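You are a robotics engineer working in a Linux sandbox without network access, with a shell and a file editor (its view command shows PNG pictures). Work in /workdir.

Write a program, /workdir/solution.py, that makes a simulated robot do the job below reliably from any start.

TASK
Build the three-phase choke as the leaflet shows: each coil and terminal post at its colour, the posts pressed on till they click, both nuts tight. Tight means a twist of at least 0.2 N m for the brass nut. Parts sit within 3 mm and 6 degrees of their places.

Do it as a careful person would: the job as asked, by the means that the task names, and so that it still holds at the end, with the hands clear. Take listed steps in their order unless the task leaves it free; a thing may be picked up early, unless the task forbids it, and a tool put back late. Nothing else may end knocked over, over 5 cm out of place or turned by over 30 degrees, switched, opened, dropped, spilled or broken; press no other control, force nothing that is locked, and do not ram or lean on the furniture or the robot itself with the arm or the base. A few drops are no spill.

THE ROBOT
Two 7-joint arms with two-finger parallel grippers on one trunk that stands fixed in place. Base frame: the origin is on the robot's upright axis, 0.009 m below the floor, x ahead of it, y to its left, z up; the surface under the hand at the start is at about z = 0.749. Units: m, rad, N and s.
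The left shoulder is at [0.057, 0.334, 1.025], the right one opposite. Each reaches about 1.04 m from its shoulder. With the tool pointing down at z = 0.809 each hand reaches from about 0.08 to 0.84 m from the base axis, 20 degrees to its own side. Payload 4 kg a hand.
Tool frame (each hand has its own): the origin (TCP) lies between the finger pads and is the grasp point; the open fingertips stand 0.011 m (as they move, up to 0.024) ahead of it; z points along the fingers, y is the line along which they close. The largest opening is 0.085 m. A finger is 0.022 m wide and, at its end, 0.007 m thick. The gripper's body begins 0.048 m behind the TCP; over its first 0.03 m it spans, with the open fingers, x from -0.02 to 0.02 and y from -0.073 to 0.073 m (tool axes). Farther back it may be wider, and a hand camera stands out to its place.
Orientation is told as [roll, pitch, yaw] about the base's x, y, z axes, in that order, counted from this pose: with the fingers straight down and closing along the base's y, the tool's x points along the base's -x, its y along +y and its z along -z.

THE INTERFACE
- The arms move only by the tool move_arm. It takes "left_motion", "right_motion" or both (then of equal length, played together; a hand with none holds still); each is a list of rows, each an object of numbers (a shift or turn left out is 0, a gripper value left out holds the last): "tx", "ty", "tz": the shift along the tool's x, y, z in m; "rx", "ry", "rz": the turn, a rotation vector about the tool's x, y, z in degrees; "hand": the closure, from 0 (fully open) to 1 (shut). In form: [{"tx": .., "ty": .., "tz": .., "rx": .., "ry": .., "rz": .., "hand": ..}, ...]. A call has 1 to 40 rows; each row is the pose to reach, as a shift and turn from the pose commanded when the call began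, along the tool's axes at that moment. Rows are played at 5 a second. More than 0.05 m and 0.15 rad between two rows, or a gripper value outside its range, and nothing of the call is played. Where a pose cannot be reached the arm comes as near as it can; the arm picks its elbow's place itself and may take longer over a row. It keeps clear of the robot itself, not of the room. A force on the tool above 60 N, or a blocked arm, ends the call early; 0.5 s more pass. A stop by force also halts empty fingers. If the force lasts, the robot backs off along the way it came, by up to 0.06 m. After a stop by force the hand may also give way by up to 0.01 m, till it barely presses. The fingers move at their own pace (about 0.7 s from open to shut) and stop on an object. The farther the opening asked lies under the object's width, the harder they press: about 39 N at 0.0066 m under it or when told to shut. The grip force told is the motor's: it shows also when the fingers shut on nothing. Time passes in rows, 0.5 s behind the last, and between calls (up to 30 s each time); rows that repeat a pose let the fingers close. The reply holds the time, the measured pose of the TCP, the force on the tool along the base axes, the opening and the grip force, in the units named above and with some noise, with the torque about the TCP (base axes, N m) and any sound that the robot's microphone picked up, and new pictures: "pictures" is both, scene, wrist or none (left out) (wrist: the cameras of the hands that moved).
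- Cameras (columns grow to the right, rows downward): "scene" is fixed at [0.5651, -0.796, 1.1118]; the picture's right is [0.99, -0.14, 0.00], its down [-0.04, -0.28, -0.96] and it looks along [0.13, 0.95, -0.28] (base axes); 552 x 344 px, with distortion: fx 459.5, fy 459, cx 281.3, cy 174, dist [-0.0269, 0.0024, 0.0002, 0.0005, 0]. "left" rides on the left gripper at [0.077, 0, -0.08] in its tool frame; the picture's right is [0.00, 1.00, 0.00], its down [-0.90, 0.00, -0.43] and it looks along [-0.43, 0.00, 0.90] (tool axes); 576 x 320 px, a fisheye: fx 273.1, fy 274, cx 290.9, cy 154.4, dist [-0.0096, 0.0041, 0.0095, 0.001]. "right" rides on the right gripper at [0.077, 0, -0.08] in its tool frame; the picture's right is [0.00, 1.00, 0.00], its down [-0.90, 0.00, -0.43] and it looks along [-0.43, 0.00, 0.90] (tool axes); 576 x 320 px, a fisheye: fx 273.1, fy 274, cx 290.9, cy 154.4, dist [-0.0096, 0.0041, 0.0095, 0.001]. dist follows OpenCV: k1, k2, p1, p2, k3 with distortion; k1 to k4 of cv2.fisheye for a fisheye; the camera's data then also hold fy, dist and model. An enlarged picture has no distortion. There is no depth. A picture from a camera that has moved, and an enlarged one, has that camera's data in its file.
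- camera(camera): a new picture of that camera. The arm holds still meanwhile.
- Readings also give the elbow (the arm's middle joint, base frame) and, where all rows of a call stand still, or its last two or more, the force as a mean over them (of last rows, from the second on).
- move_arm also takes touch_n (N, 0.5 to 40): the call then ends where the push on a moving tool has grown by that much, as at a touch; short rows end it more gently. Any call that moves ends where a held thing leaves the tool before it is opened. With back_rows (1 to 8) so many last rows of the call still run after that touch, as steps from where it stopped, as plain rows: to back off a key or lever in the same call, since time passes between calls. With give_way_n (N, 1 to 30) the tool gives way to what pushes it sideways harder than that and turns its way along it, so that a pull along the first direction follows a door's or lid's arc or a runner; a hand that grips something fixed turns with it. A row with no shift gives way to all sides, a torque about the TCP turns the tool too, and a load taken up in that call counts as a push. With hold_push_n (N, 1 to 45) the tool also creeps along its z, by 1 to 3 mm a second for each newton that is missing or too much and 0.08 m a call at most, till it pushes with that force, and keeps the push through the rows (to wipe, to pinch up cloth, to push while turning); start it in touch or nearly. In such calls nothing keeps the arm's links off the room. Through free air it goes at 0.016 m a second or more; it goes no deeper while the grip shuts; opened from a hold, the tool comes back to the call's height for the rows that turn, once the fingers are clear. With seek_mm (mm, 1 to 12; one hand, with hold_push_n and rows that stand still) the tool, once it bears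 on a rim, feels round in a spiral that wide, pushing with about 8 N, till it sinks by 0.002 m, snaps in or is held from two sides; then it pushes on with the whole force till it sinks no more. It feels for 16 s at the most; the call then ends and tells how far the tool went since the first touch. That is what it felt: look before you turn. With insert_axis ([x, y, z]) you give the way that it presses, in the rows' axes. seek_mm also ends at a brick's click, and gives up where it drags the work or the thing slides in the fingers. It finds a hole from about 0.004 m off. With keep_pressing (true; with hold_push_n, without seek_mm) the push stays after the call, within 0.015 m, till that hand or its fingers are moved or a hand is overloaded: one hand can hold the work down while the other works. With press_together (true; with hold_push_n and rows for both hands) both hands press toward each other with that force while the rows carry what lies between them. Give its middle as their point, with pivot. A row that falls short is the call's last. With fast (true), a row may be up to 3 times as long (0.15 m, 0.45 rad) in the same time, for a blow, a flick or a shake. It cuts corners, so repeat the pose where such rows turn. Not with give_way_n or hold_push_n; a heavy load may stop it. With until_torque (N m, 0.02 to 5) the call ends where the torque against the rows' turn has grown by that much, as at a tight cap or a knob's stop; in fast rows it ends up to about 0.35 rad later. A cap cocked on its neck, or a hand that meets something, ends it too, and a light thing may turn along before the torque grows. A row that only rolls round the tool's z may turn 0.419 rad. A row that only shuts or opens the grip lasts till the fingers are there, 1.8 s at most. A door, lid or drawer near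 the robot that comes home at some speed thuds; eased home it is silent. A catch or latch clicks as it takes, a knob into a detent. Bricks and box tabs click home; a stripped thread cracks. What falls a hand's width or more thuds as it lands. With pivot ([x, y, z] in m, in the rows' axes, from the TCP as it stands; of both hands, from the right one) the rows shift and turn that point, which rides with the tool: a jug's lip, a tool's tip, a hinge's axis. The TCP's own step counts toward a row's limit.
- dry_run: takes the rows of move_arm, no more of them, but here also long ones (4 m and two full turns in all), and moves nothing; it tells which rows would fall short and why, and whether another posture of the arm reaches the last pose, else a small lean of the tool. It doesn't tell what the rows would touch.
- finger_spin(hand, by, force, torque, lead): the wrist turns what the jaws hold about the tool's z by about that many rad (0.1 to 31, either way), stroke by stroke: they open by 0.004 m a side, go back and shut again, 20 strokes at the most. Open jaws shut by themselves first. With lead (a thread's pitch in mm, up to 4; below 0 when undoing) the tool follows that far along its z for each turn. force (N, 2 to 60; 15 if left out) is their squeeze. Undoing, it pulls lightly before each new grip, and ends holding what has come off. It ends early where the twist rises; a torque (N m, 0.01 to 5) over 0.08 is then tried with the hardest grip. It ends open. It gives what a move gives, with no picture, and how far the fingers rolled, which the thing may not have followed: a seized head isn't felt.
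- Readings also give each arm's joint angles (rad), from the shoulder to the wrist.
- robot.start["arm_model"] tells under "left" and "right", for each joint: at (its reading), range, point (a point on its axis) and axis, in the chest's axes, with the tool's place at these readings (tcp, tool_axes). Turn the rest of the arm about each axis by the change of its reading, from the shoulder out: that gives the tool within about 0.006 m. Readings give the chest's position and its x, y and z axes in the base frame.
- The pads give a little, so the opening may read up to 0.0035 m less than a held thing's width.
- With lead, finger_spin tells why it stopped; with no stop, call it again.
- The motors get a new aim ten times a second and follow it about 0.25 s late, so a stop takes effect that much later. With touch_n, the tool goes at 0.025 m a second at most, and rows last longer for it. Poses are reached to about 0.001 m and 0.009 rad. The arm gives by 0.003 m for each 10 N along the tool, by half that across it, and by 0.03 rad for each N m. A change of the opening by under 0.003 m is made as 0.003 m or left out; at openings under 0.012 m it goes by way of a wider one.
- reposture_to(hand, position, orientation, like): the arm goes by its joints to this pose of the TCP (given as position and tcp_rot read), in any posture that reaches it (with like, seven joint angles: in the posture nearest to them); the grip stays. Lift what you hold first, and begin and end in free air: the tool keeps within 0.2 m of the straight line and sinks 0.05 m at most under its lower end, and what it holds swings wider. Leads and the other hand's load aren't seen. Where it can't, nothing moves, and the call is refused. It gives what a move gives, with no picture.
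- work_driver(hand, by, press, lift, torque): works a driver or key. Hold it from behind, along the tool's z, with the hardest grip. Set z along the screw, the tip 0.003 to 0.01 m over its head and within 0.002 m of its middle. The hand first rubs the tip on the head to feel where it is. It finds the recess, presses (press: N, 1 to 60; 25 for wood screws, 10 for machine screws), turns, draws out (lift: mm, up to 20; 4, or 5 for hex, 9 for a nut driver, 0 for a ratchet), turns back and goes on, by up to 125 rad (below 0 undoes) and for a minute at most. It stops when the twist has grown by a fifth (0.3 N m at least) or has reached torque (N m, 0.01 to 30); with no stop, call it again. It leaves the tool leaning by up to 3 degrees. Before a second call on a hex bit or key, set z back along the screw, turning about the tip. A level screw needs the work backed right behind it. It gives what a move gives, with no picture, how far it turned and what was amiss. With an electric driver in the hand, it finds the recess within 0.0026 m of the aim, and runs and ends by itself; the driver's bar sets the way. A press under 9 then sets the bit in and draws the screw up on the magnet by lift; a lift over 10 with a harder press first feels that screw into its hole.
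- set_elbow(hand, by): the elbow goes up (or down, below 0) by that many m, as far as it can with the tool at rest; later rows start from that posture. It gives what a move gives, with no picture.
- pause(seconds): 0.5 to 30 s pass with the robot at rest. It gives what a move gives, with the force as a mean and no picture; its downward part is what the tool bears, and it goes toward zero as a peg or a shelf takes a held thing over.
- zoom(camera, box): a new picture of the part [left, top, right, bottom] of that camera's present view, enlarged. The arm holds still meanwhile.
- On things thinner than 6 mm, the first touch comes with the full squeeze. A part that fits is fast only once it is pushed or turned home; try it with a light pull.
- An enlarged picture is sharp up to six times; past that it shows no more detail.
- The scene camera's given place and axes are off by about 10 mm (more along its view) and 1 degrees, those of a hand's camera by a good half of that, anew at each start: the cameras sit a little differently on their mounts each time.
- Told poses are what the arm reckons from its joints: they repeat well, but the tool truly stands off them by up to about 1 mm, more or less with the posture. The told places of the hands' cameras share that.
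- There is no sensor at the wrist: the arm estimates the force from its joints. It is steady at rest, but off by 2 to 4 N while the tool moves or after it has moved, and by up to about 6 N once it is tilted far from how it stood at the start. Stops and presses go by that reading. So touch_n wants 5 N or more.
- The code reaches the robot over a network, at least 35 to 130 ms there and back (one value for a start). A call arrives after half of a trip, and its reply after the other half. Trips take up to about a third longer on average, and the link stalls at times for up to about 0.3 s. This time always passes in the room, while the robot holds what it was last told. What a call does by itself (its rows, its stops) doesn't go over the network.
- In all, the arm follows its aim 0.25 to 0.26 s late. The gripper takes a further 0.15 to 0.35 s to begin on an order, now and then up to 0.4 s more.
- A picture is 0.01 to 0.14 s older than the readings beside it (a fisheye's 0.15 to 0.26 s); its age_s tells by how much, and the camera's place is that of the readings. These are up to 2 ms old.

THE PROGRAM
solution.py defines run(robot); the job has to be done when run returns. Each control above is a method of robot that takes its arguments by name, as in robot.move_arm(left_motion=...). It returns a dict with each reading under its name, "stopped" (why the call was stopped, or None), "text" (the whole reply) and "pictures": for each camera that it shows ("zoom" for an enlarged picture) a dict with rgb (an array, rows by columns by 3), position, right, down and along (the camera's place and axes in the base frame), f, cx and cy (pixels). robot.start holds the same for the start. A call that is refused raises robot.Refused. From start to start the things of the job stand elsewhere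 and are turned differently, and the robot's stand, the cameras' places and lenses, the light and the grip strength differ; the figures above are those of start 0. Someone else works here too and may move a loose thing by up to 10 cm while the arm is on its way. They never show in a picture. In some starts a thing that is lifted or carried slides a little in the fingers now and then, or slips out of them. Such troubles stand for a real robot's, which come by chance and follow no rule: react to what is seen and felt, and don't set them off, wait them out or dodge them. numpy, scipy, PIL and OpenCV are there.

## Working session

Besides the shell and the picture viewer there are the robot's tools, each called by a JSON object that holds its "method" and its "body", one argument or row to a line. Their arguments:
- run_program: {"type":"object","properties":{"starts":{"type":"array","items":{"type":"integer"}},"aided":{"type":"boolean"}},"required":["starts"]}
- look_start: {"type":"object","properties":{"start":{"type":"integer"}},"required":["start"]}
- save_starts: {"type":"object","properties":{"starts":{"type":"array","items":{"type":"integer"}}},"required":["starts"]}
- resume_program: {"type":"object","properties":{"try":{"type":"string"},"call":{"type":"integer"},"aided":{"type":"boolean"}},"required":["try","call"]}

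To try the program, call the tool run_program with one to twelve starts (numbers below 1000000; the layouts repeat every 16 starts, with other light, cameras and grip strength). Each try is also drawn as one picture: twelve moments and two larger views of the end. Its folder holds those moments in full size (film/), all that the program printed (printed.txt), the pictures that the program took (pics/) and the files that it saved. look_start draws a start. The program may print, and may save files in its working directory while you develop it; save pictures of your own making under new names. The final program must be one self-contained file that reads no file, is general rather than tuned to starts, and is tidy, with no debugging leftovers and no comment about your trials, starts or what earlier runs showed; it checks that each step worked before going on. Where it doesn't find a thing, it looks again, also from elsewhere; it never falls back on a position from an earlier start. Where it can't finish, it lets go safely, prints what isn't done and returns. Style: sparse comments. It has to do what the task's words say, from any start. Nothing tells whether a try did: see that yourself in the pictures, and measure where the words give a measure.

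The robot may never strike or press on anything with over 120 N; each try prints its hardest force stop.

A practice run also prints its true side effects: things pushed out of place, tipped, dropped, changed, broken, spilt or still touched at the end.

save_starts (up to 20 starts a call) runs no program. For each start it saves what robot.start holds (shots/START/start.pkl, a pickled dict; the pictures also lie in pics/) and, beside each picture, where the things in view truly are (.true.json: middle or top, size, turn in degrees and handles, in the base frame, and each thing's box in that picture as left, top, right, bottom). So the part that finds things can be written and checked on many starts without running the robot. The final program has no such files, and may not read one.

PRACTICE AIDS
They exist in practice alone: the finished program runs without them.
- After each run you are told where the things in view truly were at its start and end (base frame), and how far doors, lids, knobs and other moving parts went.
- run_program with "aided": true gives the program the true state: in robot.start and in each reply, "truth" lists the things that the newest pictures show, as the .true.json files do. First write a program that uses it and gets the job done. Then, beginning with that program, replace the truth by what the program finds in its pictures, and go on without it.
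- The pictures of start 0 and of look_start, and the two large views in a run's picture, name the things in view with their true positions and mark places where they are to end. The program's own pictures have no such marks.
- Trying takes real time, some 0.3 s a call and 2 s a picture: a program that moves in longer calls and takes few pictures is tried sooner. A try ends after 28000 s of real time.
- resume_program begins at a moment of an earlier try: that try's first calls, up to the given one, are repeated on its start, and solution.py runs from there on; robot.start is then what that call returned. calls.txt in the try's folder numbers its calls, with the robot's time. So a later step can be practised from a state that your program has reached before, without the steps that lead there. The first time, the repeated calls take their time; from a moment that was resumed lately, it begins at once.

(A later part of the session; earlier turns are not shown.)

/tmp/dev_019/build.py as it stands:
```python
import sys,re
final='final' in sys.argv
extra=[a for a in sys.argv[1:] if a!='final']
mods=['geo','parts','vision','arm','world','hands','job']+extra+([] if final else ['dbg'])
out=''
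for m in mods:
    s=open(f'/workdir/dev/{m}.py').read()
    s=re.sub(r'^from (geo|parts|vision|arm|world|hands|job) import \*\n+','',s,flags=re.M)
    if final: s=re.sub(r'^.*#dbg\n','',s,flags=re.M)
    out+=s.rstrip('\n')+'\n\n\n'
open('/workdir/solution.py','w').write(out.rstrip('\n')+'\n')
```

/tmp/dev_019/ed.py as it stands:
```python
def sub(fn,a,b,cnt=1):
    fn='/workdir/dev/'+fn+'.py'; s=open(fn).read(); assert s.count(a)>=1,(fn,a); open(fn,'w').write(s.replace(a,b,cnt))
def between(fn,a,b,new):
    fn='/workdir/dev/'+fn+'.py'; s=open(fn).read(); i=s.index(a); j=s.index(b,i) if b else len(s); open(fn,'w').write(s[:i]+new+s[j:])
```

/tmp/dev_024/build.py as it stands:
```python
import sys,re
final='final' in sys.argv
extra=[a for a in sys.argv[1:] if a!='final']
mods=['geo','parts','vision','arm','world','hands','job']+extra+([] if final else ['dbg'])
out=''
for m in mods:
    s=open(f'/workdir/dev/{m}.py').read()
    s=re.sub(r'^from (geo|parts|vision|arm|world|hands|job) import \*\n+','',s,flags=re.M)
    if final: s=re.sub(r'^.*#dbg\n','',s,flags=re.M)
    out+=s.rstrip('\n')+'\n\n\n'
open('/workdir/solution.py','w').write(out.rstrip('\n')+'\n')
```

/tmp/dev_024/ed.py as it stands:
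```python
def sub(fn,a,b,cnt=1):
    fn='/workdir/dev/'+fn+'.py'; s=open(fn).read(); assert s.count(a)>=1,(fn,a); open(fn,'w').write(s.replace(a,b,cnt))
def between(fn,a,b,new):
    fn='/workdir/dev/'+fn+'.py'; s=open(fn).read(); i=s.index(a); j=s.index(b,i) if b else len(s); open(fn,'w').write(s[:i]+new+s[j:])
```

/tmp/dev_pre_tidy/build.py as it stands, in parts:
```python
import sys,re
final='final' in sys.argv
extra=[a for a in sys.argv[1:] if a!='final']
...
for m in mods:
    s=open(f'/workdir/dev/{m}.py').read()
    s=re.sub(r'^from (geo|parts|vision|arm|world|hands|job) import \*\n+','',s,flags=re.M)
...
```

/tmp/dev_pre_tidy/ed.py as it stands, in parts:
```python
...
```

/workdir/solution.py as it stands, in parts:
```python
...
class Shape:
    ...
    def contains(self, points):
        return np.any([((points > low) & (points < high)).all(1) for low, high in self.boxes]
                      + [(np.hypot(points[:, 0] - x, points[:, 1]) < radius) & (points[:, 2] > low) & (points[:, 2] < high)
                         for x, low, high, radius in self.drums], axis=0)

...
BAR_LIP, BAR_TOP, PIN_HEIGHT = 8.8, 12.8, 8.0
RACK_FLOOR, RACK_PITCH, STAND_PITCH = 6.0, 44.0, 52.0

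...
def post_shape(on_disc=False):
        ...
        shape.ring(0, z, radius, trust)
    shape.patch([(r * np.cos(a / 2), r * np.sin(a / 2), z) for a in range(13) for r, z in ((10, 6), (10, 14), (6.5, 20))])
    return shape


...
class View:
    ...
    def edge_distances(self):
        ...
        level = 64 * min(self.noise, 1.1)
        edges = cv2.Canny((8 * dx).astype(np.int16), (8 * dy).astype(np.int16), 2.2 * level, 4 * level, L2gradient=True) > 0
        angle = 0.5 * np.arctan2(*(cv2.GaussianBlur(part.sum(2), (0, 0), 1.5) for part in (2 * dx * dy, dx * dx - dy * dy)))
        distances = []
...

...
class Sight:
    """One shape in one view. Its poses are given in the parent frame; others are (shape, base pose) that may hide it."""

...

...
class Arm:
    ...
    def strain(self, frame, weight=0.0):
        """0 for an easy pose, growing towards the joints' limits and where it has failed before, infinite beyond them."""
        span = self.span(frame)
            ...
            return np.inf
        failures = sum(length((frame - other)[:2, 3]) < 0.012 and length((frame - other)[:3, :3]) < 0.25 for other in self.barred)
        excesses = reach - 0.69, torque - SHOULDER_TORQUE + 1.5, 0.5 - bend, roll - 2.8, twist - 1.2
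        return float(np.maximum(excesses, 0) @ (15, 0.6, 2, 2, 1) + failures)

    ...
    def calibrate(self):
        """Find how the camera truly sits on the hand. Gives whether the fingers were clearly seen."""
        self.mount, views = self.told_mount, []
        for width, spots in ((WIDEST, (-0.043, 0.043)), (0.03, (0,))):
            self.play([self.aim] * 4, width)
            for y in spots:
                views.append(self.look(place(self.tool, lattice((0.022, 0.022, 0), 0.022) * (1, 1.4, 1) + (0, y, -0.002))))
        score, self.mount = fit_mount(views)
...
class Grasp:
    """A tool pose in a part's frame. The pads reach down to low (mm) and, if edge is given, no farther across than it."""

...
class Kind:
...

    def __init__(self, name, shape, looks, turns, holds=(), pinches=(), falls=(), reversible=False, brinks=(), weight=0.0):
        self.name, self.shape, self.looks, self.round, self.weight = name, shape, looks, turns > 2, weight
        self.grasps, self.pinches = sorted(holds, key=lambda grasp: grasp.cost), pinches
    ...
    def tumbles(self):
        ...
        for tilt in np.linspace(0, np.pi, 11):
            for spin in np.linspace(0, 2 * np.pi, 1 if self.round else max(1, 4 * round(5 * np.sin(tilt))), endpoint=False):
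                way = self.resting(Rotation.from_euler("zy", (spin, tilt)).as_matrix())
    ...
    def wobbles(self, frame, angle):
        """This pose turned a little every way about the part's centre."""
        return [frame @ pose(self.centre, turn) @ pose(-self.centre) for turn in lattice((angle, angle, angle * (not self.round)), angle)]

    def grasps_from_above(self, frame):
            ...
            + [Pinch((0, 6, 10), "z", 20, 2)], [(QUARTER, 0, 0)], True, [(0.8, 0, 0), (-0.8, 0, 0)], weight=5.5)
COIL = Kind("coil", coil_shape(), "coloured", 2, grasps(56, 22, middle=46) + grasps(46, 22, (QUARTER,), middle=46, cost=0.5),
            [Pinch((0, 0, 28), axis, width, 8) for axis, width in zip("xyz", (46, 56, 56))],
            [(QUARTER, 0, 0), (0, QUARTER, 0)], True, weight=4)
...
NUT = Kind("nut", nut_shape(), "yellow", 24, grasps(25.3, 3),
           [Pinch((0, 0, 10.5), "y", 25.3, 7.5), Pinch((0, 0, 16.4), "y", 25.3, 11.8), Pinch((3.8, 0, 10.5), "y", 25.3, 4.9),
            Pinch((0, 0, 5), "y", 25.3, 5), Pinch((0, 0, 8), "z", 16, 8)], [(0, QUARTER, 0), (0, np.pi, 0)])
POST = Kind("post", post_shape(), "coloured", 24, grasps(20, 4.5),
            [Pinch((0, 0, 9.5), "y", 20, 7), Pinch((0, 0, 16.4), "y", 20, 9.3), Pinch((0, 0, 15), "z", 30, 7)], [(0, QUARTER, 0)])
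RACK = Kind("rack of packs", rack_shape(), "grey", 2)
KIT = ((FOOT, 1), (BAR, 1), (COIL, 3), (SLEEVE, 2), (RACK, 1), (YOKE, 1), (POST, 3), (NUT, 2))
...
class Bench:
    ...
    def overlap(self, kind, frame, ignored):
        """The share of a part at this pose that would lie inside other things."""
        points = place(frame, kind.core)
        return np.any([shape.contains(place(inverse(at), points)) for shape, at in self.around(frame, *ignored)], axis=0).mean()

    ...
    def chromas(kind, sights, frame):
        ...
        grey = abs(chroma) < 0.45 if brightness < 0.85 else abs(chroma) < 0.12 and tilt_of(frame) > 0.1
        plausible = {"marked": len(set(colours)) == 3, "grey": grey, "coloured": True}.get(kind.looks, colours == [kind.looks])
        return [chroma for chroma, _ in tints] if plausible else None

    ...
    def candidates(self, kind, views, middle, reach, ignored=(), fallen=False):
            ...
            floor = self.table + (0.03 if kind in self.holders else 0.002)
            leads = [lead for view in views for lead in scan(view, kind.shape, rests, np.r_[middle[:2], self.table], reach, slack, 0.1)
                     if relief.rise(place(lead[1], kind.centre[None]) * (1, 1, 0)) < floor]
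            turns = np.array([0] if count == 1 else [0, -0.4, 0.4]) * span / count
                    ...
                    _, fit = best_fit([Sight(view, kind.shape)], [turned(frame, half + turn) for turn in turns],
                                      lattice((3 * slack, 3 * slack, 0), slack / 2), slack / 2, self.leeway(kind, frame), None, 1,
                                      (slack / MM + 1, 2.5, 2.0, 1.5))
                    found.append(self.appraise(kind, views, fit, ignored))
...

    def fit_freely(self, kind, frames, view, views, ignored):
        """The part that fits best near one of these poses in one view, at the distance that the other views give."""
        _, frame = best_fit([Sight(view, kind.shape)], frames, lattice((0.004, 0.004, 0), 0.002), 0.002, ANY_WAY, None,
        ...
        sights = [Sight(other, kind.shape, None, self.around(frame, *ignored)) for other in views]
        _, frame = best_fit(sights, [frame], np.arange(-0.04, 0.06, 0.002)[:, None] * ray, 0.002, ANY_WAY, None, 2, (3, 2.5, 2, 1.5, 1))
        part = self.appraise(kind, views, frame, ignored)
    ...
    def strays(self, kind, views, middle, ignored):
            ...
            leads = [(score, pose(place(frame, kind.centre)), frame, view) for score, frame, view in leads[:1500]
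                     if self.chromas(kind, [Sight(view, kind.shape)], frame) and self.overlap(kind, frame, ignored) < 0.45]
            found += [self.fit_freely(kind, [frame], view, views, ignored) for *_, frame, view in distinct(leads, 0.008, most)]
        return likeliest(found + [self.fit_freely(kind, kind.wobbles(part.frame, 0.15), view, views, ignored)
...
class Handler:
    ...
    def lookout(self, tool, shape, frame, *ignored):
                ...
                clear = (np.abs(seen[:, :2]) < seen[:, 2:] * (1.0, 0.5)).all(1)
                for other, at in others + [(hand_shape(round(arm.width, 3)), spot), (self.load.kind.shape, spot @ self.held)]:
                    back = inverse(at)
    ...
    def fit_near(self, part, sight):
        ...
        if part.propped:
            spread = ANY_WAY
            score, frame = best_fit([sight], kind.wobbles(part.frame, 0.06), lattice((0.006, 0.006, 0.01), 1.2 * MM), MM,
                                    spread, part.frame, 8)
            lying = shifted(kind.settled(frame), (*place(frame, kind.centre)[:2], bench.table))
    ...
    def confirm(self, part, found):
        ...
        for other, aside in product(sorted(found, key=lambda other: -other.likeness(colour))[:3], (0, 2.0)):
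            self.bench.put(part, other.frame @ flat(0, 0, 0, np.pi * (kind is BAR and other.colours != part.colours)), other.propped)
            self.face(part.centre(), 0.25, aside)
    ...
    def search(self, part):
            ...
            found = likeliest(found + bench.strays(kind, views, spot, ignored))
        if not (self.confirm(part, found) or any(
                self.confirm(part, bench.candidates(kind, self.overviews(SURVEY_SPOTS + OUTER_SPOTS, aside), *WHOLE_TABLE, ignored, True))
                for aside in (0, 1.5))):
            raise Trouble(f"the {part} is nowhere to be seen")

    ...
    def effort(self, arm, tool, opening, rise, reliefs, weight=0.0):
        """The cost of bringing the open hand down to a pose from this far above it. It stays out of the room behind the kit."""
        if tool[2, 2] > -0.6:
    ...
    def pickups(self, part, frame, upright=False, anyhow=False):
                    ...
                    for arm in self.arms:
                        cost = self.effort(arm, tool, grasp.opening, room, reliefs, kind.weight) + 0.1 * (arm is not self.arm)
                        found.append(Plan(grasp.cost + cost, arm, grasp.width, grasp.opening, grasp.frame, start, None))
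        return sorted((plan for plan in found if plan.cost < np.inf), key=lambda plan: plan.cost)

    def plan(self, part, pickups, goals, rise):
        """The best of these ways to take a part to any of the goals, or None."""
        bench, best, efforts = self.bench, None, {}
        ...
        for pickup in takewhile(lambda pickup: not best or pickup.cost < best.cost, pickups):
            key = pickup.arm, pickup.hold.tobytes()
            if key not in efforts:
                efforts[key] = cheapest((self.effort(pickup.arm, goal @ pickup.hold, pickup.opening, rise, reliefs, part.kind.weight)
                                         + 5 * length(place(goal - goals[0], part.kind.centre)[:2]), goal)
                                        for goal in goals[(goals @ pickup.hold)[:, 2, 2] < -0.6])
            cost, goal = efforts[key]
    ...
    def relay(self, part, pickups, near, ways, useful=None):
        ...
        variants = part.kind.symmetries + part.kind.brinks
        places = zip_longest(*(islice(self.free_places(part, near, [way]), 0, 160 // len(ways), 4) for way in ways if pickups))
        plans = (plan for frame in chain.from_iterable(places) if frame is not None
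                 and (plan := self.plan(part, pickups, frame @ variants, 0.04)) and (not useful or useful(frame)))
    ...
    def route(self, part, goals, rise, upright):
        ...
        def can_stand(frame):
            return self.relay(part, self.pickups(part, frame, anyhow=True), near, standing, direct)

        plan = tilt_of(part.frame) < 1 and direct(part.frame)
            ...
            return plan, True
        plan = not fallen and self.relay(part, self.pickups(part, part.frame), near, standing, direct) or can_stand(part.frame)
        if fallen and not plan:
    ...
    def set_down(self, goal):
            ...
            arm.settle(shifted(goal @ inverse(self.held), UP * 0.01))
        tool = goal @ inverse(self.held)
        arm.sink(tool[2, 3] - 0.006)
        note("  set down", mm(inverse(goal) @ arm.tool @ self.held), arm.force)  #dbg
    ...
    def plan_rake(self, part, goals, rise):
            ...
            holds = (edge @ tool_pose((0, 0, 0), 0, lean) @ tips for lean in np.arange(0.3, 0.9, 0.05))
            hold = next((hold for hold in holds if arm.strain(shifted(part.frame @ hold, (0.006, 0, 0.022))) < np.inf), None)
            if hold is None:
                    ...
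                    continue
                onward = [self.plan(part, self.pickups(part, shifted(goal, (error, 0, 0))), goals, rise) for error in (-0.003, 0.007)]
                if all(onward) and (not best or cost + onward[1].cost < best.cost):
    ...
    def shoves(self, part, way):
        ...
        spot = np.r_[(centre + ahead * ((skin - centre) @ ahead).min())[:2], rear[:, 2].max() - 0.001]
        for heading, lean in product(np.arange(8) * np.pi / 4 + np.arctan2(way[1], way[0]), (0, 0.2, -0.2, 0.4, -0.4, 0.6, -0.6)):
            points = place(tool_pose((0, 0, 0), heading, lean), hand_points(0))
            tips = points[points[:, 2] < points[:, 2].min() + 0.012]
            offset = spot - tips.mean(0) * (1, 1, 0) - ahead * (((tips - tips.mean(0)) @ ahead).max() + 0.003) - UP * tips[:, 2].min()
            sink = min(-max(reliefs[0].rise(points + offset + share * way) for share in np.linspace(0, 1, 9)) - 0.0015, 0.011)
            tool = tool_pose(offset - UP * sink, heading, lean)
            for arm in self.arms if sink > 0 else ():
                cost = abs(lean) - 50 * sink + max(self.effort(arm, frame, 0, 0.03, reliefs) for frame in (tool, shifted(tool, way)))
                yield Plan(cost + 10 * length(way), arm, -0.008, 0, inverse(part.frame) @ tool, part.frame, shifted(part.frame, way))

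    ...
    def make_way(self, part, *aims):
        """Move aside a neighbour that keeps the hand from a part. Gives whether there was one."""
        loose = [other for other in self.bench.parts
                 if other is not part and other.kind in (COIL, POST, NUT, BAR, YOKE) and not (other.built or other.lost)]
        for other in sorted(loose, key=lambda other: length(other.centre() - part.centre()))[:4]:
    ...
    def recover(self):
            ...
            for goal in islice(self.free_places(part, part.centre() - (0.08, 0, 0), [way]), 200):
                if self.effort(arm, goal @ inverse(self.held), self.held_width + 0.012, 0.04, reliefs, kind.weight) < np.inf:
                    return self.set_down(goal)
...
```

```bash
cd /workdir && cat dev/job.py
```

```text
from hands import *

# ---------------------------------------------------------------- the job

THREAD_PITCH, POST_PUSH, ATTEMPTS = 1.25, 47.0, 10
NUT_TORQUES = (0.35, 0.3, 0.26, 0.24, 0.22, 0.22)
PECKS = [radius * MM * np.array([np.cos(angle), np.sin(angle), 0]) for radius, count in ((0, 1), (0.8, 6), (1.7, 8))
         for angle in QUARTER + np.arange(count) * 2 * np.pi / count]

# Heights in mm: of the seat over the table, and over the seat: where the part enters, and where it may come to rest.
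Fitting = namedtuple("Fitting", "seat entry rest mark")
FITTINGS = {SLEEVE: Fitting(FLOOR_Z, ROD_Z - FLOOR_Z, 2, ROD_TOP), PACK: Fitting(FLOOR_Z, LEG_Z - FLOOR_Z, 2, None),
            COIL: Fitting(WALL_Z, LEG_Z - WALL_Z, 2, LEG_TOP), YOKE: Fitting(LEG_Z, 3, 2, None),
            BAR: Fitting(YOKE_Z - BAR_LIP, ROD_Z - YOKE_Z, 2, None), NUT: Fitting(BAR_Z, ROD_Z - BAR_Z, 10, ROD_TOP),
            POST: Fitting(BAR_Z, PIN_HEIGHT, 4.5, PIN_TOP)}


class Choke(Handler):
    def __init__(self, robot):
        super().__init__(robot)
        self.seats, self.fitted = {}, {}

    def survey(self):
        for arm in self.arms:
            if arm.is_wound() or length(arm.joints - USUAL_POSTURE) > 1.5:
                arm.unwind()
            for turn in (0, 0.8, 1.6):
                arm.go(turned(self.rest_pose(arm), arm.side * turn))
                if arm.calibrate():
                    break
            else:
                raise Trouble(f"the {arm.name} camera does not show its own fingers")
        views = []
        for aside in (0, 0.6, 1.2):
            views = views[-8:] + self.overviews(SURVEY_SPOTS, aside)
            missing = self.bench.take_stock(views)
            if not missing:
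                return
        raise Trouble("not found: " + ", ".join(missing))

    def workable(self, site, margin):
        """Whether a hand can stand upright over each rod of a foot that stands here."""
        spots = place(site, [(x * MM, 0, ROD_Z * MM + 0.032) for x in (-ROD_X, ROD_X)]) + (margin, 0, 0)
        return all(any(arm.strain(tool_pose(spot)) < np.inf for arm in self.arms) for spot in spots)

    def choose_site(self):
        """Where the foot stands, or else the nearest place to that where its nuts can be turned."""
        bench, frame = self.bench, self.bench.foot.frame
        if self.workable(frame, 0.003):
            return frame
        relief = Relief(bench.holders.values(), bench.table, 0.015)
        for shift, turn in sorted(product(lattice((0.16, 0.06, 0), 0.004), np.arange(-4, 5) * 0.1),
                                  key=lambda move: length(move[0]) + 0.03 * abs(move[1])):
            site = shifted(turned(frame, turn), shift)
            if self.workable(site, 0.006) and relief.rise(bench.footprint(FOOT, site)) < 0:
                return site
        raise Trouble("the foot stands out of reach")

    def prepare_site(self):
        """Move aside what would be hemmed in by the choke as it grows, then bring the foot to its site."""
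        bench, foot = self.bench, self.bench.foot
        site = foot.frame if any(part.built for part in bench.parts) else self.choose_site()
        base, choke = (Relief([(shape, site)], bench.table, 0.007) for shape in (FOOT.shape, block_shape(93, 28, ROD_Z)))
        bench.reserved = [(block_shape(113, 68, ROD_Z), site)]
        for part in [part for part in bench.parts if part is not foot and not part.built]:
            hand = place(part.frame @ part.kind.grasps[0].frame, hand_shape(0.05).skin)
            if base.rise(bench.footprint(part.kind, part.frame)) > 0 or part.kind is BAR and choke.rise(hand) > 0:
                self.move_aside(part)
        if site is not foot.frame:
            self.slide(foot, site)

    def see_foot(self):
        seen = self.locate(self.bench.foot)
        if seen is None:
            raise Mishap("the foot has moved")
        return seen

    def take_aim(self, seat, rise):
        """Look at the held part and at where it goes. Gives its seated pose."""
        bench, foot, fitting = self.bench, self.bench.foot, FITTINGS[self.load.kind]
        above = shifted(foot.frame @ seat @ inverse(self.held), UP * rise)
        top = pose(UP * fitting.entry * MM)
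        bearers = [foot] + bench.of(PACK) + bench.of(BAR)
        if fitting.mark:
            self.travel(self.lookout(above, fitting.mark, foot.frame @ seat @ top, *bearers))
        else:
            self.travel(self.lookout(above, FOOT.shape, foot.frame, foot))
        self.locate_load()
        goal = self.see_foot() @ seat
        if fitting.mark:
            sight = self.sight_of(fitting.mark, goal @ top, *bearers)
            score, mark = best_fit([sight], [goal @ top], lattice((0.006, 0.006, 0), 0.3 * MM), 0.4 * MM,
                                   (0.002, 0.002, 0.0002, 1e-4, 1e-4, 1e-4), goal @ top)
            note("  mark", round(score, 2), np.round((mark - goal @ top)[:3, 3] * 1e3, 2))  #dbg
            show("mark", [sight], mark)  #dbg
            if score > 0.5:
                goal = mark @ inverse(top)
        return goal

    def lower(self, goal, rise, aside):
        """Lower the held part to its goal, trying the spots all round wherever it lands on a rim.

        Gives whether it got there; if not, it has slid in the fingers.
        """
        arm, tool, rest = self.arm, goal @ inverse(self.held), FITTINGS[self.load.kind].rest * MM
        above = shifted(tool, goal[:3, 2] * rise + aside)
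        self.travel(above)
        if self.locate_load():
            return False
        arm.settle(above, self.held[:3, 3])
        if aside.any() and not arm.sink(tool[2, 3] + 0.003):
            arm.shift(-aside, 0.001)
        middle = arm.aim[:3, 3]
        for peck in PECKS:
            touched = arm.sink(tool[2, 3] - 0.004, 0.01)
            note("  sank", round((arm.tool - tool)[2, 3] * 1e3, 1), np.round((arm.tool[:2, 3] - middle[:2]) * 1e3, 1), arm.force)  #dbg
            slid = not (touched and (arm.tool - tool)[2, 3] < rest) and self.locate_load()
            if (arm.tool @ self.held - goal)[2, 3] < rest:
                return True
            if slid:
                arm.shift(UP * (above - arm.aim)[2, 3], 0.005)
                return False
            spot = middle + self.bench.foot.frame[:3, :3] @ peck
            raised = shifted(arm.aim, UP * 0.002)
            arm.glide([raised, pose((*spot[:2], raised[2, 3]), raised[:3, :3])])
        raise Mishap(f"the {self.load} does not go in")

    def insert(self, part, seat, aside):
        """Fetch a part and lower it into its seat; it comes down beside it by aside, to keep clear of its neighbour."""
        foot = self.bench.foot
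        rise = (FITTINGS[part.kind].entry + 7) * MM
        goals = [foot.frame @ seat @ turn for turn in part.kind.turns]
        goal = self.fetch(part, goals, rise if part.kind is NUT else max(rise, 0.04), part.kind is NUT)
        goal = self.take_aim(inverse(foot.frame) @ goal, rise)
        if not any(self.lower(goal, rise, aside * MM * foot.frame[:3, 1]) for _ in range(4)):
            raise Mishap(f"the {part} keeps sliding in the fingers")
        self.bench.put(part, shifted(goal, UP * max((self.arm.tool @ self.held - goal)[2, 3], 0)))
        self.held, part.built = inverse(self.arm.tool) @ part.frame, True

    def sits(self, part, height=0.0, least=0.5):
        """Whether a part is seen at its seat, or at most this many mm above it."""
        part.built = True
        seen = self.locate(part, least) is not None
        offset = (inverse(self.bench.foot.frame) @ part.frame - self.seats[part])[:3, 3] / MM
        part.built = seen and length(offset - UP * np.clip(offset[2], 0, height)) < 2.7
        return part.built

    def is_home(self, part):
        """Whether a part that was last seen near its seat sits in it, by a new look from above."""
        seat = self.bench.foot.frame @ self.seats.get(part, pose((1, 0, 0)))
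        if length((part.centre() - place(seat, part.kind.centre))[:2]) > 0.006:
            return False
        before = part.whereabouts
        self.bench.put(part, seat)
        self.face(part.centre(), 0.2)
        if not self.sits(part, FITTINGS[part.kind].rest - 2, 0.6):
            part.whereabouts = before
        return part.built

    def check_seated(self, part, height=0.0):
        if not (self.sits(part, height) or self.is_home(part)):
            raise Mishap(f"the {part} does not sit in its place")

    def build_in(self, part, x=0.0, y=0.0, yaw=0.0, aside=0.0):
        self.seats[part] = flat(x * MM, y * MM, FITTINGS[part.kind].seat * MM, yaw)
        if not part.built:
            self.insert(part, self.seats[part], aside)
        if self.load and part.kind is NUT:
            self.turn_nut(part, 2.4)
        elif self.load:
            self.release()
        if part.kind is NUT:
            self.run_down(part)
        elif part.kind is POST:
            self.check_seated(part, 2)
            self.press_posts()
        self.check_seated(part)
        self.fitted[part] = x, y, yaw, aside

    def check_round(self, part):
        """Look whether the things round a part that has fallen still lie where they did."""
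        bench = self.bench
        view = self.overview(self.arm, part.centre(), 0.15)
        for other in bench.parts:
            sight = Sight(view, other.kind.shape, None, bench.around(other.frame, other))
            if other is not part and not other.lost and (not other.built or other.kind in (PACK, YOKE)):
                if sight.exposure(other.frame) > 0.5 and not bench.foot.lost:
                    self.locate(other, 0.4)

    def mend(self):
        """Find what has gone astray, and put back what was knocked out of the choke."""
        bench, foot, searched = self.bench, self.bench.foot, []
        while part := next((part for part in bench.parts if part.lost and part not in searched), None):
            if not self.is_home(part):
                self.search(part)
                if not (self.is_home(part) or searched or part.kind in (FOOT, NUT, POST)):
                    self.check_round(part)
            searched.append(part)
        if foot in searched:
            self.prepare_site()
        for part, where in self.fitted.items():
            if not part.built:
                self.build_in(part, *where)

    def easiest(self, frame, holds, width, opening, *ignored):
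        """A plan for the easiest of these (cost, tool pose) on something that stays where it is."""
        reliefs = (self.bench.relief(0.002, *ignored),) * 2
        plan = cheapest(Plan(cost + 0.3 * (arm is not self.arm) + self.effort(arm, frame @ hold, opening, 0.045, reliefs),
                             arm, width, opening, hold, frame, frame) for arm in self.arms for cost, hold in holds)
        if plan.cost == np.inf:
            raise Trouble("the choke is out of reach")
        note("easiest", round(plan.cost, 2), plan.arm.name, hl(plan.arm, frame @ plan.hold))  #dbg
        return plan

    def squeeze_core(self, width, heading):
        """Line the three packs up by closing the fingers on their middle legs."""
        bench, seat = self.bench, pose(UP * FLOOR_Z * MM)
        holds = [(grasp.cost, seat @ grasp.frame) for grasp in grasps(width, 48, (heading, heading + np.pi), middle=65)]
        plan = self.easiest(bench.foot.frame, holds, width * MM, (width + 12) * MM)
        arm = plan.arm
        self.use(arm)
        self.travel(shifted(plan.start @ plan.hold, UP * 0.045), plan.opening)
        tool = self.see_foot() @ plan.hold
        arm.settle(shifted(tool, UP * 0.04))
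        if not arm.sink(tool[2, 3]):
            arm.set_width(plan.width - 0.012)
        lined_up = -0.004 < arm.width - plan.width < 0.0008
        note("  squeezed", arm.width, arm.force, mm(inverse(tool) @ arm.tool))  #dbg
        arm.set_width(plan.width + 0.008)
        self.lift(0.042)
        if not lined_up:
            for pack in bench.of(PACK):
                pack.lost = True
            raise Mishap("the packs do not line up")

    def reach_for(self, nut):
        """Bring the open hand over a nut on its rod. Gives the plan to grasp it and the gap under it in mm."""
        for _ in range(3):
            plans = self.pickups(nut, nut.frame, upright=True)
            if plans and self.hover(nut, plans[0]):
                note("  nut height", round((nut.frame[2, 3] - self.bench.table) / MM - BAR_Z, 2))  #dbg
                return plans[0], (nut.frame[2, 3] - self.bench.table) / MM - BAR_Z
        raise Trouble("a nut is out of reach")

    def turn_nut(self, nut, depth, torque=NUT_TORQUES[0], force=15):
        """With the fingers round a nut, screw it down by so many mm. Gives whether the twist rose to this torque."""
        self.load, per_mm = None, 2 * np.pi / THREAD_PITCH
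        rolled, tight = self.arm.spin(min(depth * per_mm, 31), THREAD_PITCH, torque, force)
        note("  spun", round(depth, 1), rolled, tight, torque, hl(self.arm, self.arm.tool), np.round((self.arm.tool - nut.frame)[:3, 3] * 1e3, 1))  #dbg
        nut.frame = shifted(nut.frame, -UP * np.copysign(rolled, depth) / per_mm * MM)
        self.back_off(nut)
        self.arm.untwist()
        return tight

    def run_down(self, nut):
        """Turn a nut until it stands just over its seat. One that jams higher up is turned back."""
        jammed = False
        for _ in range(14):
            plan, gap = self.reach_for(nut)
            if gap < (2 if jammed else 1.1):
                return
            if self.descend(nut, plan):
                jammed = self.turn_nut(nut, *((-2, 0.7, 35) if jammed else (gap - 0.7,))) and not jammed
        raise Trouble("a nut does not run on its thread")

    def tighten(self, nut):
        """Where the fingers slip round the nut before they reach one torque, ask for the next."""
        for torque in NUT_TORQUES:
            plan, gap = self.reach_for(nut)
            if self.descend(nut, plan) and self.turn_nut(nut, max(gap, 0) + 1.8, torque, 35):
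                return
        raise Trouble("a nut does not come tight")

    def press_posts(self):
        """Push on the posts' shoulders, the newest first, until as many have clicked as are fitted."""
        posts = [part for part in reversed(self.seats) if part.kind is POST and part.built]
        holds = [(2 * lean, tool_pose((0, 0, 0.025), k * np.pi / 6, lean) @ pose((-0.006 * bool(lean), 0, 0.005 - tip_depth(0.009))))
                 for k in range(12) for lean in (0, 0.1, 0.2, 0.3)]
        for post in posts[:1] + posts * 2:
            plan = self.easiest(post.frame, holds, 0.004, 0.009, post)
            if self.hover(post, plan) and self.descend(post, plan):
                self.arm.press(POST_PUSH)
                self.arm.shift(UP * 0.001)
                self.arm.set_width(0.016)
                self.back_off(post)
            if sum(arm.heard.count("snap") - arm.heard.count("pop") for arm in self.arms) >= len(posts):
                return
        if any(post.frame[2, 3] - self.bench.table > (BAR_Z + 0.8) * MM for post in posts):
            raise Trouble("a post does not click")
        print("A post sits home, but its click was not heard.")

    def leaflet(self):
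        """The steps in their order, each with its name, what does it and what that is given."""
        bench, foot = self.bench, self.bench.foot
        sleeves, nuts = (sorted(bench.of(kind), key=lambda part: part.frame[:3, 3] @ foot.frame[:3, 0]) for kind in (SLEEVE, NUT))
        coils, posts = (sorted(bench.of(kind), key=lambda part: foot.colours.index(part.colours[0])) for kind in (COIL, POST))
        packs, far = sorted(bench.of(PACK), key=lambda part: part.frame[0, 3]), np.sign(foot.frame[0, 1])
        (yoke,), (bar,) = bench.of(YOKE), bench.of(BAR)

        def fit(part, *where):
            return f"fit the {part}", self.build_in, part, *where

        return [("set up the foot", self.prepare_site),
                *map(fit, sleeves, (-ROD_X, ROD_X)),
                *(fit(pack, 0, far * y, 0, far * aside) for pack, y, aside in zip(packs, (11, 0.9, -10.1), (-2.5, -2.5, 0))),
                ("line up the packs", self.squeeze_core, 20, QUARTER),
                ("close up the packs", self.squeeze_core, 30, 0),
                *map(fit, coils, (-LEG_X, 0, LEG_X)),
                fit(yoke),
                fit(bar, 0, 0, 0 if bar.colours == foot.colours else np.pi),
                *map(fit, nuts, (-ROD_X, ROD_X)),
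                *(("tighten a nut", self.tighten, nuts[k]) for k in (1, 0, 1)),
                *map(fit, posts, (-PIN_X, 0, PIN_X))]

    def carry_on(self, step, *given):
        self.mend()
        step(*given)

    def persist(self, name, step, *given):
        """Do a step. After a mishap, clear up and do it again."""
        for attempt in range(ATTEMPTS):
            try:
                if attempt:
                    self.recover()
                self.unwind(anyway=attempt == 4)
                return step(*given)
            except (Mishap, self.robot.Refused) as mishap:
                print(f"{name}: {mishap}")
                note("MISHAP", mishap, self.load and mm(self.arm.tool @ self.held))  #dbg
        raise Trouble(f"could not {name}")

    def withdraw(self):
        """Put down what is held, if need be on whatever lies below, and take the hand away."""
        if self.load:
            with suppress(Trouble):
                self.recover()
        if self.load:
            self.let_down()
        self.park()


def run(robot):
    robot = Spy(robot)  #dbg
    choke = Choke(robot)
    steps = [("find the kit and build the choke", choke.survey)]
    try:
        choke.persist(*steps[0])
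        steps = choke.leaflet()
        while steps:
            name, *step = steps[0]
            choke.persist(name, choke.carry_on, *step)
            steps.pop(0)
        print("The choke is built.")
    except Exception as trouble:
        print(f"Stopped: {trouble}. Not done: {', '.join(step[0] for step in steps)}.")
    with suppress(Trouble):
        choke.persist("take the hands away", choke.withdraw)
```

```bash
cd /workdir && cat > /tmp/wrap.py <<'EOF'
import sys; sys.path.insert(0,'/workdir/dev')
from ed import sub
sub('parts','RACK_FLOOR, RACK_PITCH, STAND_PITCH = 6.0, 44.0, 52.0','RACK_FLOOR, RACK_PITCH = 6.0, 44.0')
sub('geo','''        return np.any([((points > low) & (points < high)).all(1) for low, high in self.boxes]
                      + [(np.hypot(points[:, 0] - x, points[:, 1]) < radius) & (points[:, 2] > low) & (points[:, 2] < high)
                         for x, low, high, radius in self.drums], axis=0)''','''        x, y, z = points.T
        return np.any([((points > low) & (points < high)).all(1) for low, high in self.boxes]
                      + [(np.hypot(x - axis, y) < radius) & (z > low) & (z < high)
                         for axis, low, high, radius in self.drums], axis=0)''')
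sub('parts','''np.sin(a / 2), z) for a in range(13) for r, z in''','''np.sin(a / 2), z)
                 for a in range(13) for r, z in''')
sub('vision','''        edges = cv2.Canny((8 * dx).astype(np.int16), (8 * dy).astype(np.int16), 2.2 * level, 4 * level, L2gradient=True) > 0
        angle = 0.5 * np.arctan2(*(cv2.GaussianBlur(part.sum(2), (0, 0), 1.5) for part in (2 * dx * dy, dx * dx - dy * dy)))''',
'''        edges = cv2.Canny(np.int16(8 * dx), np.int16(8 * dy), 2.2 * level, 4 * level, L2gradient=True) > 0
        doubled = 2 * dx * dy, dx * dx - dy * dy
        angle = 0.5 * np.arctan2(*(cv2.GaussianBlur(part.sum(2), (0, 0), 1.5) for part in doubled))''')
sub('vision','''Its poses are given in the parent frame; others are (shape, base pose) that may hide it.''','''Its poses are in the parent frame; others are (shape, base pose) that may hide it.''')
sub('arm','''0 for an easy pose, growing towards the joints' limits and where it has failed before, infinite beyond them.''','''0 for an easy pose, more near the joints' limits or where it has failed before, infinite beyond them.''')
sub('arm','''< 0.25 for other in self.barred)''','''< 0.25
                       for other in self.barred)''')
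sub('arm','''        self.mount, views = self.told_mount, []
''','''        self.mount, views, window = self.told_mount, [], lattice((0.022, 0.022, 0), 0.022) * (1, 1.4, 1)
''')
sub('arm','''            for y in spots:
                views.append(self.look(place(self.tool, lattice((0.022, 0.022, 0), 0.022) * (1, 1.4, 1) + (0, y, -0.002))))''',
'''            views += [self.look(place(self.tool, window + (0, y, -0.002))) for y in spots]''')
sub('world','''The pads reach down to low (mm) and, if edge is given, no farther across than it.''','''The pads reach down to low (mm), and no farther across than edge if given.''')
sub('world','''falls=(), reversible=False, brinks=(), weight=0.0):''','''falls=(), reversible=False, brinks=(),
                 weight=0.0):''')
sub('world','''            for spin in np.linspace(0, 2 * np.pi, 1 if self.round else max(1, 4 * round(5 * np.sin(tilt))), endpoint=False):''',
'''            count = 1 if self.round else max(1, 4 * round(5 * np.sin(tilt)))
            for spin in np.linspace(0, 2 * np.pi, count, endpoint=False):''')
sub('world','''pose(-self.centre) for turn in lattice(''','''pose(-self.centre)
                for turn in lattice(''')
sub('world','''"coloured", 2, grasps(56, 22''','''"coloured", 2,
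            grasps(56, 22''')
sub('world','''11.8), Pinch((3.8, 0, 10.5), "y", 25.3, 4.9),
            Pinch((0, 0, 5), "y", 25.3, 5), Pinch((0, 0, 8), "z", 16, 8)], [(0, QUARTER, 0), (0, np.pi, 0)])''','''11.8),
            Pinch((3.8, 0, 10.5), "y", 25.3, 4.9), Pinch((0, 0, 5), "y", 25.3, 5), Pinch((0, 0, 8), "z", 16, 8)],
           [(0, QUARTER, 0), (0, np.pi, 0)])''')
sub('world','''"z", 30, 7)], [(0, QUARTER, 0)])''','''"z", 30, 7)],
            [(0, QUARTER, 0)])''')
sub('world','''        points = place(frame, kind.core)
        return np.any([shape.contains(place(inverse(at), points)) for shape, at in self.around(frame, *ignored)], axis=0).mean()''',
'''        points, others = place(frame, kind.core), self.around(frame, *ignored)
        return np.any([shape.contains(place(inverse(at), points)) for shape, at in others], axis=0).mean()''')
sub('world','''        plausible = {"marked": len(set(colours)) == 3, "grey": grey, "coloured": True}.get(kind.looks, colours == [kind.looks])
        return [chroma for chroma, _ in tints] if plausible else None''','''        plausible = {"marked": len(set(colours)) == 3, "grey": grey, "coloured": True}
        return [chroma for chroma, _ in tints] if plausible.get(kind.looks, colours == [kind.looks]) else None''')
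sub('world','''            leads = [lead for view in views for lead in scan(view, kind.shape, rests, np.r_[middle[:2], self.table], reach, slack, 0.1)''',
'''            leads = [lead for view in views
                     for lead in scan(view, kind.shape, rests, np.r_[middle[:2], self.table], reach, slack, 0.1)''')
sub('world','''slack / 2, self.leeway(kind, frame), None, 1,
                                      (slack / MM + 1''','''slack / 2,
                                      self.leeway(kind, frame), None, 1, (slack / MM + 1''')
sub('world','''        _, frame = best_fit(sights, [frame], np.arange(-0.04, 0.06, 0.002)[:, None] * ray, 0.002, ANY_WAY, None, 2, (3, 2.5, 2, 1.5, 1))''',
'''        shifts = np.arange(-0.04, 0.06, 0.002)[:, None] * ray
        _, frame = best_fit(sights, [frame], shifts, 0.002, ANY_WAY, None, 2, (3, 2.5, 2, 1.5, 1))''')
sub('world','''            leads = [lead for view in views
                     for lead in scan(view, kind.shape, rests, np.r_[spot[:2], self.table + height], (reach, reach), slack, 0.15)]''',
'''            spot = np.r_[spot[:2], self.table + height]
            leads = [lead for view in views for lead in scan(view, kind.shape, rests, spot, (reach, reach), slack, 0.15)]''')
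sub('world','''frame) and self.overlap(kind, frame, ignored) < 0.45]''','''frame)
                     and self.overlap(kind, frame, ignored) < 0.45]''')
sub('world','''views, ignored) for *_, frame, view in distinct(leads, 0.008, most)]''','''views, ignored)
                      for *_, frame, view in distinct(leads, 0.008, most)]''')
sub('hands','''                for other, at in others + [(hand_shape(round(arm.width, 3)), spot), (self.load.kind.shape, spot @ self.held)]:''',
'''                carried = [(hand_shape(round(arm.width, 3)), spot), (self.load.kind.shape, spot @ self.held)]
                for other, at in others + carried:''')
sub('hands','''            spread = ANY_WAY
            score, frame = best_fit([sight], kind.wobbles(part.frame, 0.06), lattice((0.006, 0.006, 0.01), 1.2 * MM), MM,
                                    spread, part.frame, 8)''','''            spread, shifts = ANY_WAY, lattice((0.006, 0.006, 0.01), 1.2 * MM)
            score, frame = best_fit([sight], kind.wobbles(part.frame, 0.06), shifts, MM, spread, part.frame, 8)''')
sub('hands','''            self.bench.put(part, other.frame @ flat(0, 0, 0, np.pi * (kind is BAR and other.colours != part.colours)), other.propped)''',
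'''            end_for_end = kind is BAR and other.colours != part.colours
            self.bench.put(part, other.frame @ flat(0, 0, 0, np.pi * end_for_end), other.propped)''')
sub('hands','''        if not (self.confirm(part, found) or any(
                self.confirm(part, bench.candidates(kind, self.overviews(SURVEY_SPOTS + OUTER_SPOTS, aside), *WHOLE_TABLE, ignored, True))
                for aside in (0, 1.5))):
            raise Trouble(f"the {part} is nowhere to be seen")''','''        if self.confirm(part, found):
            return
        for aside in (0, 1.5):
            views = self.overviews(SURVEY_SPOTS + OUTER_SPOTS, aside)
            if self.confirm(part, bench.candidates(kind, views, *WHOLE_TABLE, ignored, True)):
                return
        raise Trouble(f"the {part} is nowhere to be seen")''')
sub('hands','''The cost of bringing the open hand down to a pose from this far above it. It stays out of the room behind the kit.''','''The cost of lowering the open hand to a pose from this far above. It keeps out from behind the kit.''')
sub('hands','''                        cost = self.effort(arm, tool, grasp.opening, room, reliefs, kind.weight) + 0.1 * (arm is not self.arm)
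                        found.append(Plan(grasp.cost + cost, arm,''','''                        cost = self.effort(arm, tool, grasp.opening, room, reliefs, kind.weight)
                        cost += grasp.cost + 0.1 * (arm is not self.arm)
                        found.append(Plan(cost, arm,''')
sub('hands','''            key = pickup.arm, pickup.hold.tobytes()
            if key not in efforts:
                efforts[key] = cheapest((self.effort(pickup.arm, goal @ pickup.hold, pickup.opening, rise, reliefs, part.kind.weight)
                                         + 5 * length(place(goal - goals[0], part.kind.centre)[:2]), goal)
                                        for goal in goals[(goals @ pickup.hold)[:, 2, 2] < -0.6])''','''            arm, hold = pickup.arm, pickup.hold
            key = arm, hold.tobytes()
            if key not in efforts:
                efforts[key] = cheapest((self.effort(arm, goal @ hold, pickup.opening, rise, reliefs, part.kind.weight)
                                         + 5 * length(place(goal - goals[0], part.kind.centre)[:2]), goal)
                                        for goal in goals[(goals @ hold)[:, 2, 2] < -0.6])''')
sub('hands','''160 // len(ways), 4) for way in ways if pickups))''','''160 // len(ways), 4)
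                               for way in ways if pickups))''')
sub('hands','''near, standing, direct) or can_stand(part.frame)''','''near, standing, direct)
        plan = plan or can_stand(part.frame)''')
sub('hands','''            hold = next((hold for hold in holds if arm.strain(shifted(part.frame @ hold, (0.006, 0, 0.022))) < np.inf), None)''',
'''            above = shifted(part.frame, (0.006, 0, 0.022))
            hold = next((hold for hold in holds if arm.strain(above @ hold) < np.inf), None)''')
sub('hands','''goals, rise) for error in (-0.003, 0.007)]''','''goals, rise)
                          for error in (-0.003, 0.007)]''')
sub('hands','''        for heading, lean in product(np.arange(8) * np.pi / 4 + np.arctan2(way[1], way[0]), (0, 0.2, -0.2, 0.4, -0.4, 0.6, -0.6)):''',
'''        headings = np.arange(8) * np.pi / 4 + np.arctan2(way[1], way[0])
        for heading, lean in product(headings, (0, 0.2, -0.2, 0.4, -0.4, 0.6, -0.6)):''')
sub('hands','''            offset = spot - tips.mean(0) * (1, 1, 0) - ahead * (((tips - tips.mean(0)) @ ahead).max() + 0.003) - UP * tips[:, 2].min()
            sink = min(-max(reliefs[0].rise(points + offset + share * way) for share in np.linspace(0, 1, 9)) - 0.0015, 0.011)''',
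'''            front = ((tips - tips.mean(0)) @ ahead).max() + 0.003
            offset = spot - tips.mean(0) * (1, 1, 0) - ahead * front - UP * tips[:, 2].min()
            room = -max(reliefs[0].rise(points + offset + share * way) for share in np.linspace(0, 1, 9))
            sink = min(room - 0.0015, 0.011)''')
sub('hands','''                cost = abs(lean) - 50 * sink + max(self.effort(arm, frame, 0, 0.03, reliefs) for frame in (tool, shifted(tool, way)))
                yield Plan(cost + 10 * length(way), arm, -0.008, 0, inverse(part.frame) @ tool, part.frame, shifted(part.frame, way))''',
'''                effort = max(self.effort(arm, frame, 0, 0.03, reliefs) for frame in (tool, shifted(tool, way)))
                yield Plan(effort + abs(lean) - 50 * sink + 10 * length(way), arm, -0.008, 0,
                           inverse(part.frame) @ tool, part.frame, shifted(part.frame, way))''')
sub('hands','''        loose = [other for other in self.bench.parts
                 if other is not part and other.kind in (COIL, POST, NUT, BAR, YOKE) and not (other.built or other.lost)]''',
'''        loose = [other for other in self.bench.parts if other.kind in (COIL, POST, NUT, BAR, YOKE)
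                 and not (other is part or other.built or other.lost)]''')
sub('hands','''                if self.effort(arm, goal @ inverse(self.held), self.held_width + 0.012, 0.04, reliefs, kind.weight) < np.inf:''',
'''                tool = goal @ inverse(self.held)
                if self.effort(arm, tool, self.held_width + 0.012, 0.04, reliefs, kind.weight) < np.inf:''')
sub('job','''0.007) for shape in (FOOT.shape, block''','''0.007)
                       for shape in (FOOT.shape, block''')
sub('job','''        plan = cheapest(Plan(cost + 0.3 * (arm is not self.arm) + self.effort(arm, frame @ hold, opening, 0.045, reliefs),
                             arm, width, opening, hold, frame, frame) for arm in self.arms for cost, hold in holds)''',
'''        options = [(cost + 0.3 * (arm is not self.arm), arm, hold) for arm in self.arms for cost, hold in holds]
        plan = cheapest(Plan(cost + self.effort(arm, frame @ hold, opening, 0.045, reliefs),
                             arm, width, opening, hold, frame, frame) for cost, arm, hold in options)''')
sub('job','''        holds = [(2 * lean, tool_pose((0, 0, 0.025), k * np.pi / 6, lean) @ pose((-0.006 * bool(lean), 0, 0.005 - tip_depth(0.009))))''',
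'''        holds = [(2 * lean, tool_pose((0, 0, 0.025), k * np.pi / 6, lean)
                  @ pose((-0.006 * bool(lean), 0, 0.005 - tip_depth(0.009))))''')
sub('job','''foot.frame[:3, 0]) for kind in (SLEEVE, NUT))''','''foot.frame[:3, 0])
                         for kind in (SLEEVE, NUT))''')
sub('job','''part.colours[0])) for kind in (COIL, POST))''','''part.colours[0]))
                        for kind in (COIL, POST))''')
sub('job','''far * aside) for pack, y, aside''','''far * aside)
                  for pack, y, aside''')
EOF
python3 /tmp/wrap.py && python3 dev/build.py final && awk 'length>120 {print NR": "$0}' solution.py; wc solution.py; python3 -m pyflakes solution.py 2>&1 | head; python3 dev/build.py && export OMP_NUM_THREADS=1 OPENBLAS_NUM_THREADS=1 && cp /tmp/a.txt /tmp/a_old.txt; cp /tmp/b.txt /tmp/b_old.txt; time ./dry.sh | cut -c1-200
```

```text
1228:         rests = [flat(0, 0, 0, yaw) @ way for way in kind.tumbles for yaw in np.arange(0, 2 * np.pi, 2 * slack / radius)]
1232:             leads = [lead for view in views for lead in scan(view, kind.shape, rests, spot, (reach, reach), slack, 0.15)]
1520:             for grasp in chain(kind.grasps[:1] if upright else kind.grasps, kind.grasps_from_above(start) if anyhow else ()):
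1684:             for distance, turn, veer in product(np.arange(2, 18) * 0.015, (0, 0.25, -0.25, 0.5, -0.5), (0, 0.15, -0.15)):
  2186  13418 110831 solution.py
python3.13: No module named pyflakes
0 22s rows 3170: move clamp bar [  5.2 -59.8   0. ] [0 0 0] | cbar L0.48 | move foot [ -7.2 -39.6   0. ] [   0    0 -300] | sslee L0.75 | sslee L0.86 | ppack L0.3 | ppack L0.8 | ppack L0.9 | easiest 0
1 22s rows 2480: move clamp bar [ -6.2 -19.    0. ] [   0    0 -250] | cbar R0.53 | sslee L0.57 | sslee L0.61 | ppack L0.3 | ppack L0.81 | ppack L0.81 | easiest 0.21 left (h0.03 l0.20) | easiest 0.68 
2 20s rows 2183: sslee L0.3 | sslee L0.31 | ppack L0.01 | ppack L0.63 | ppack L0.81 | easiest 0.01 left (h0.00 l0.00) | easiest 0.27 left (h1.57 l0.00) | rcoil L0.58 | ycoil R0.47 | bcoil R0.38 | yyok
3 17s rows 2407: sslee L0.46 | sslee R0.42 | ppack L0.21 | ppack L0.71 | ppack L0.79 | easiest 0.08 left (h0.17 l0.00) | easiest 0.37 left (h1.75 l0.00) | rcoil R0.64 | ycoil R0.43 | bcoil R0.39 | yyo
4 21s rows 2367: move clamp bar [-217.1  -87.6    0. ] [   0    0 -250] | cbar L0.42 | sslee L0.43 | sslee L0.3 | ppack L0.05 | ppack L0.76 | ppack L0.86 | easiest 0.0 left (h-0.12 l0.00) | easiest 0.
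5 21s rows 2532: move clamp bar [  6.3 -39.5   0. ] [   0    0 -250] | cbar L0.47 | sslee L0.35 | sslee R0.36 | ppack L0.43 | ppack L1.01 | ppack L1.14 | easiest 0.1 left (h-0.31 l0.10) | easiest 0.35
6 20s rows 2112: sslee L0.26 | sslee L0.35 | ppack L0.03 | ppack L0.73 | ppack L0.81 | easiest 0.0 left (h-0.02 l0.00) | easiest 0.23 left (h1.55 l0.00) | rcoil L0.64 | ycoil L0.6 | bcoil L0.8 | yyoke
7 20s rows 2249: sslee L0.33 | sslee L0.46 | ppack L0.01 | ppack L0.61 | ppack L0.71 | easiest 0.0 left (h-0.02 l0.00) | easiest 0.26 left (h1.55 l0.00) | rcoil R0.54 | ycoil R0.5 | bcoil R0.34 | yyok
8 15s rows 2418: sslee L0.37 | sslee L0.36 | ppack L0.15 | ppack L0.71 | ppack L0.76 | easiest 0.1 left (h0.03 l0.10) | easiest 0.41 left (h1.61 l0.10) | rcoil R0.89 | ycoil R0.58 | bcoil R1.31 | yyok
9 17s rows 2478: sslee L0.3 | sslee R0.51 | ppack L0.18 | ppack L0.78 | ppack L0.88 | easiest 0.0 left (h-0.21 l0.00) | easiest 0.2 left (h1.36 l0.00) | rcoil R0.89 | ycoil L0.51 | bcoil L0.96 | yyoke
10 17s rows 2418: move clamp bar [-22.6 -17.    0. ] [   0    0 -250] | cbar L0.55 | sslee L0.35 | sslee L0.3 | ppack L0.0 | ppack L0.6 | ppack L0.7 | easiest 0.0 left (h-0.07 l0.00) | easiest 0.22 le
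11 19s rows 2524: sslee L0.37 | sslee R0.43 | ppack L0.21 | ppack L0.78 | ppack L0.87 | easiest 0.0 left (h0.02 l0.00) | easiest 0.26 left (h1.59 l0.00) | rcoil L0.57 | ycoil R0.47 | bcoil R1.12 | yyo
12 20s rows 2377: sslee L0.37 | sslee L0.3 | ppack L0.0 | ppack L0.6 | ppack L0.71 | easiest 0.0 left (h0.05 l0.00) | easiest 0.26 left (h1.62 l0.00) | rcoil L0.64 | ycoil R0.49 | bcoil R0.39 | yyoke 
13 41s rows 2525: move clamp bar [-92.8 -37.3   0. ] [   0    0 -250] | cbar L0.57 | move foot [0. 0. 0.] [   0    0 -400] | sslee L0.49 | sslee L0.85 | ppack L0.42 | ppack L1.06 | ppack L1.22 | easie
14 23s rows 2152: sslee L0.3 | sslee L0.3 | ppack L0.3 | ppack L0.94 | ppack L1.02 | easiest 0.0 left (h0.10 l0.00) | easiest 0.26 left (h1.68 l0.00) | rcoil L0.64 | ycoil R0.73 | bcoil R0.39 | yyoke 
15 19s rows 2344: sslee L0.31 | sslee R0.47 | ppack L0.2 | ppack L0.63 | ppack L0.7 | easiest 0.0 left (h-0.05 l0.00) | easiest 0.25 left (h1.52 l0.00) | rcoil L0.6 | ycoil L0.85 | bcoil R0.69 | yyoke
real	2m49.748s
user	5m1.530s
sys	0m5.620s
```

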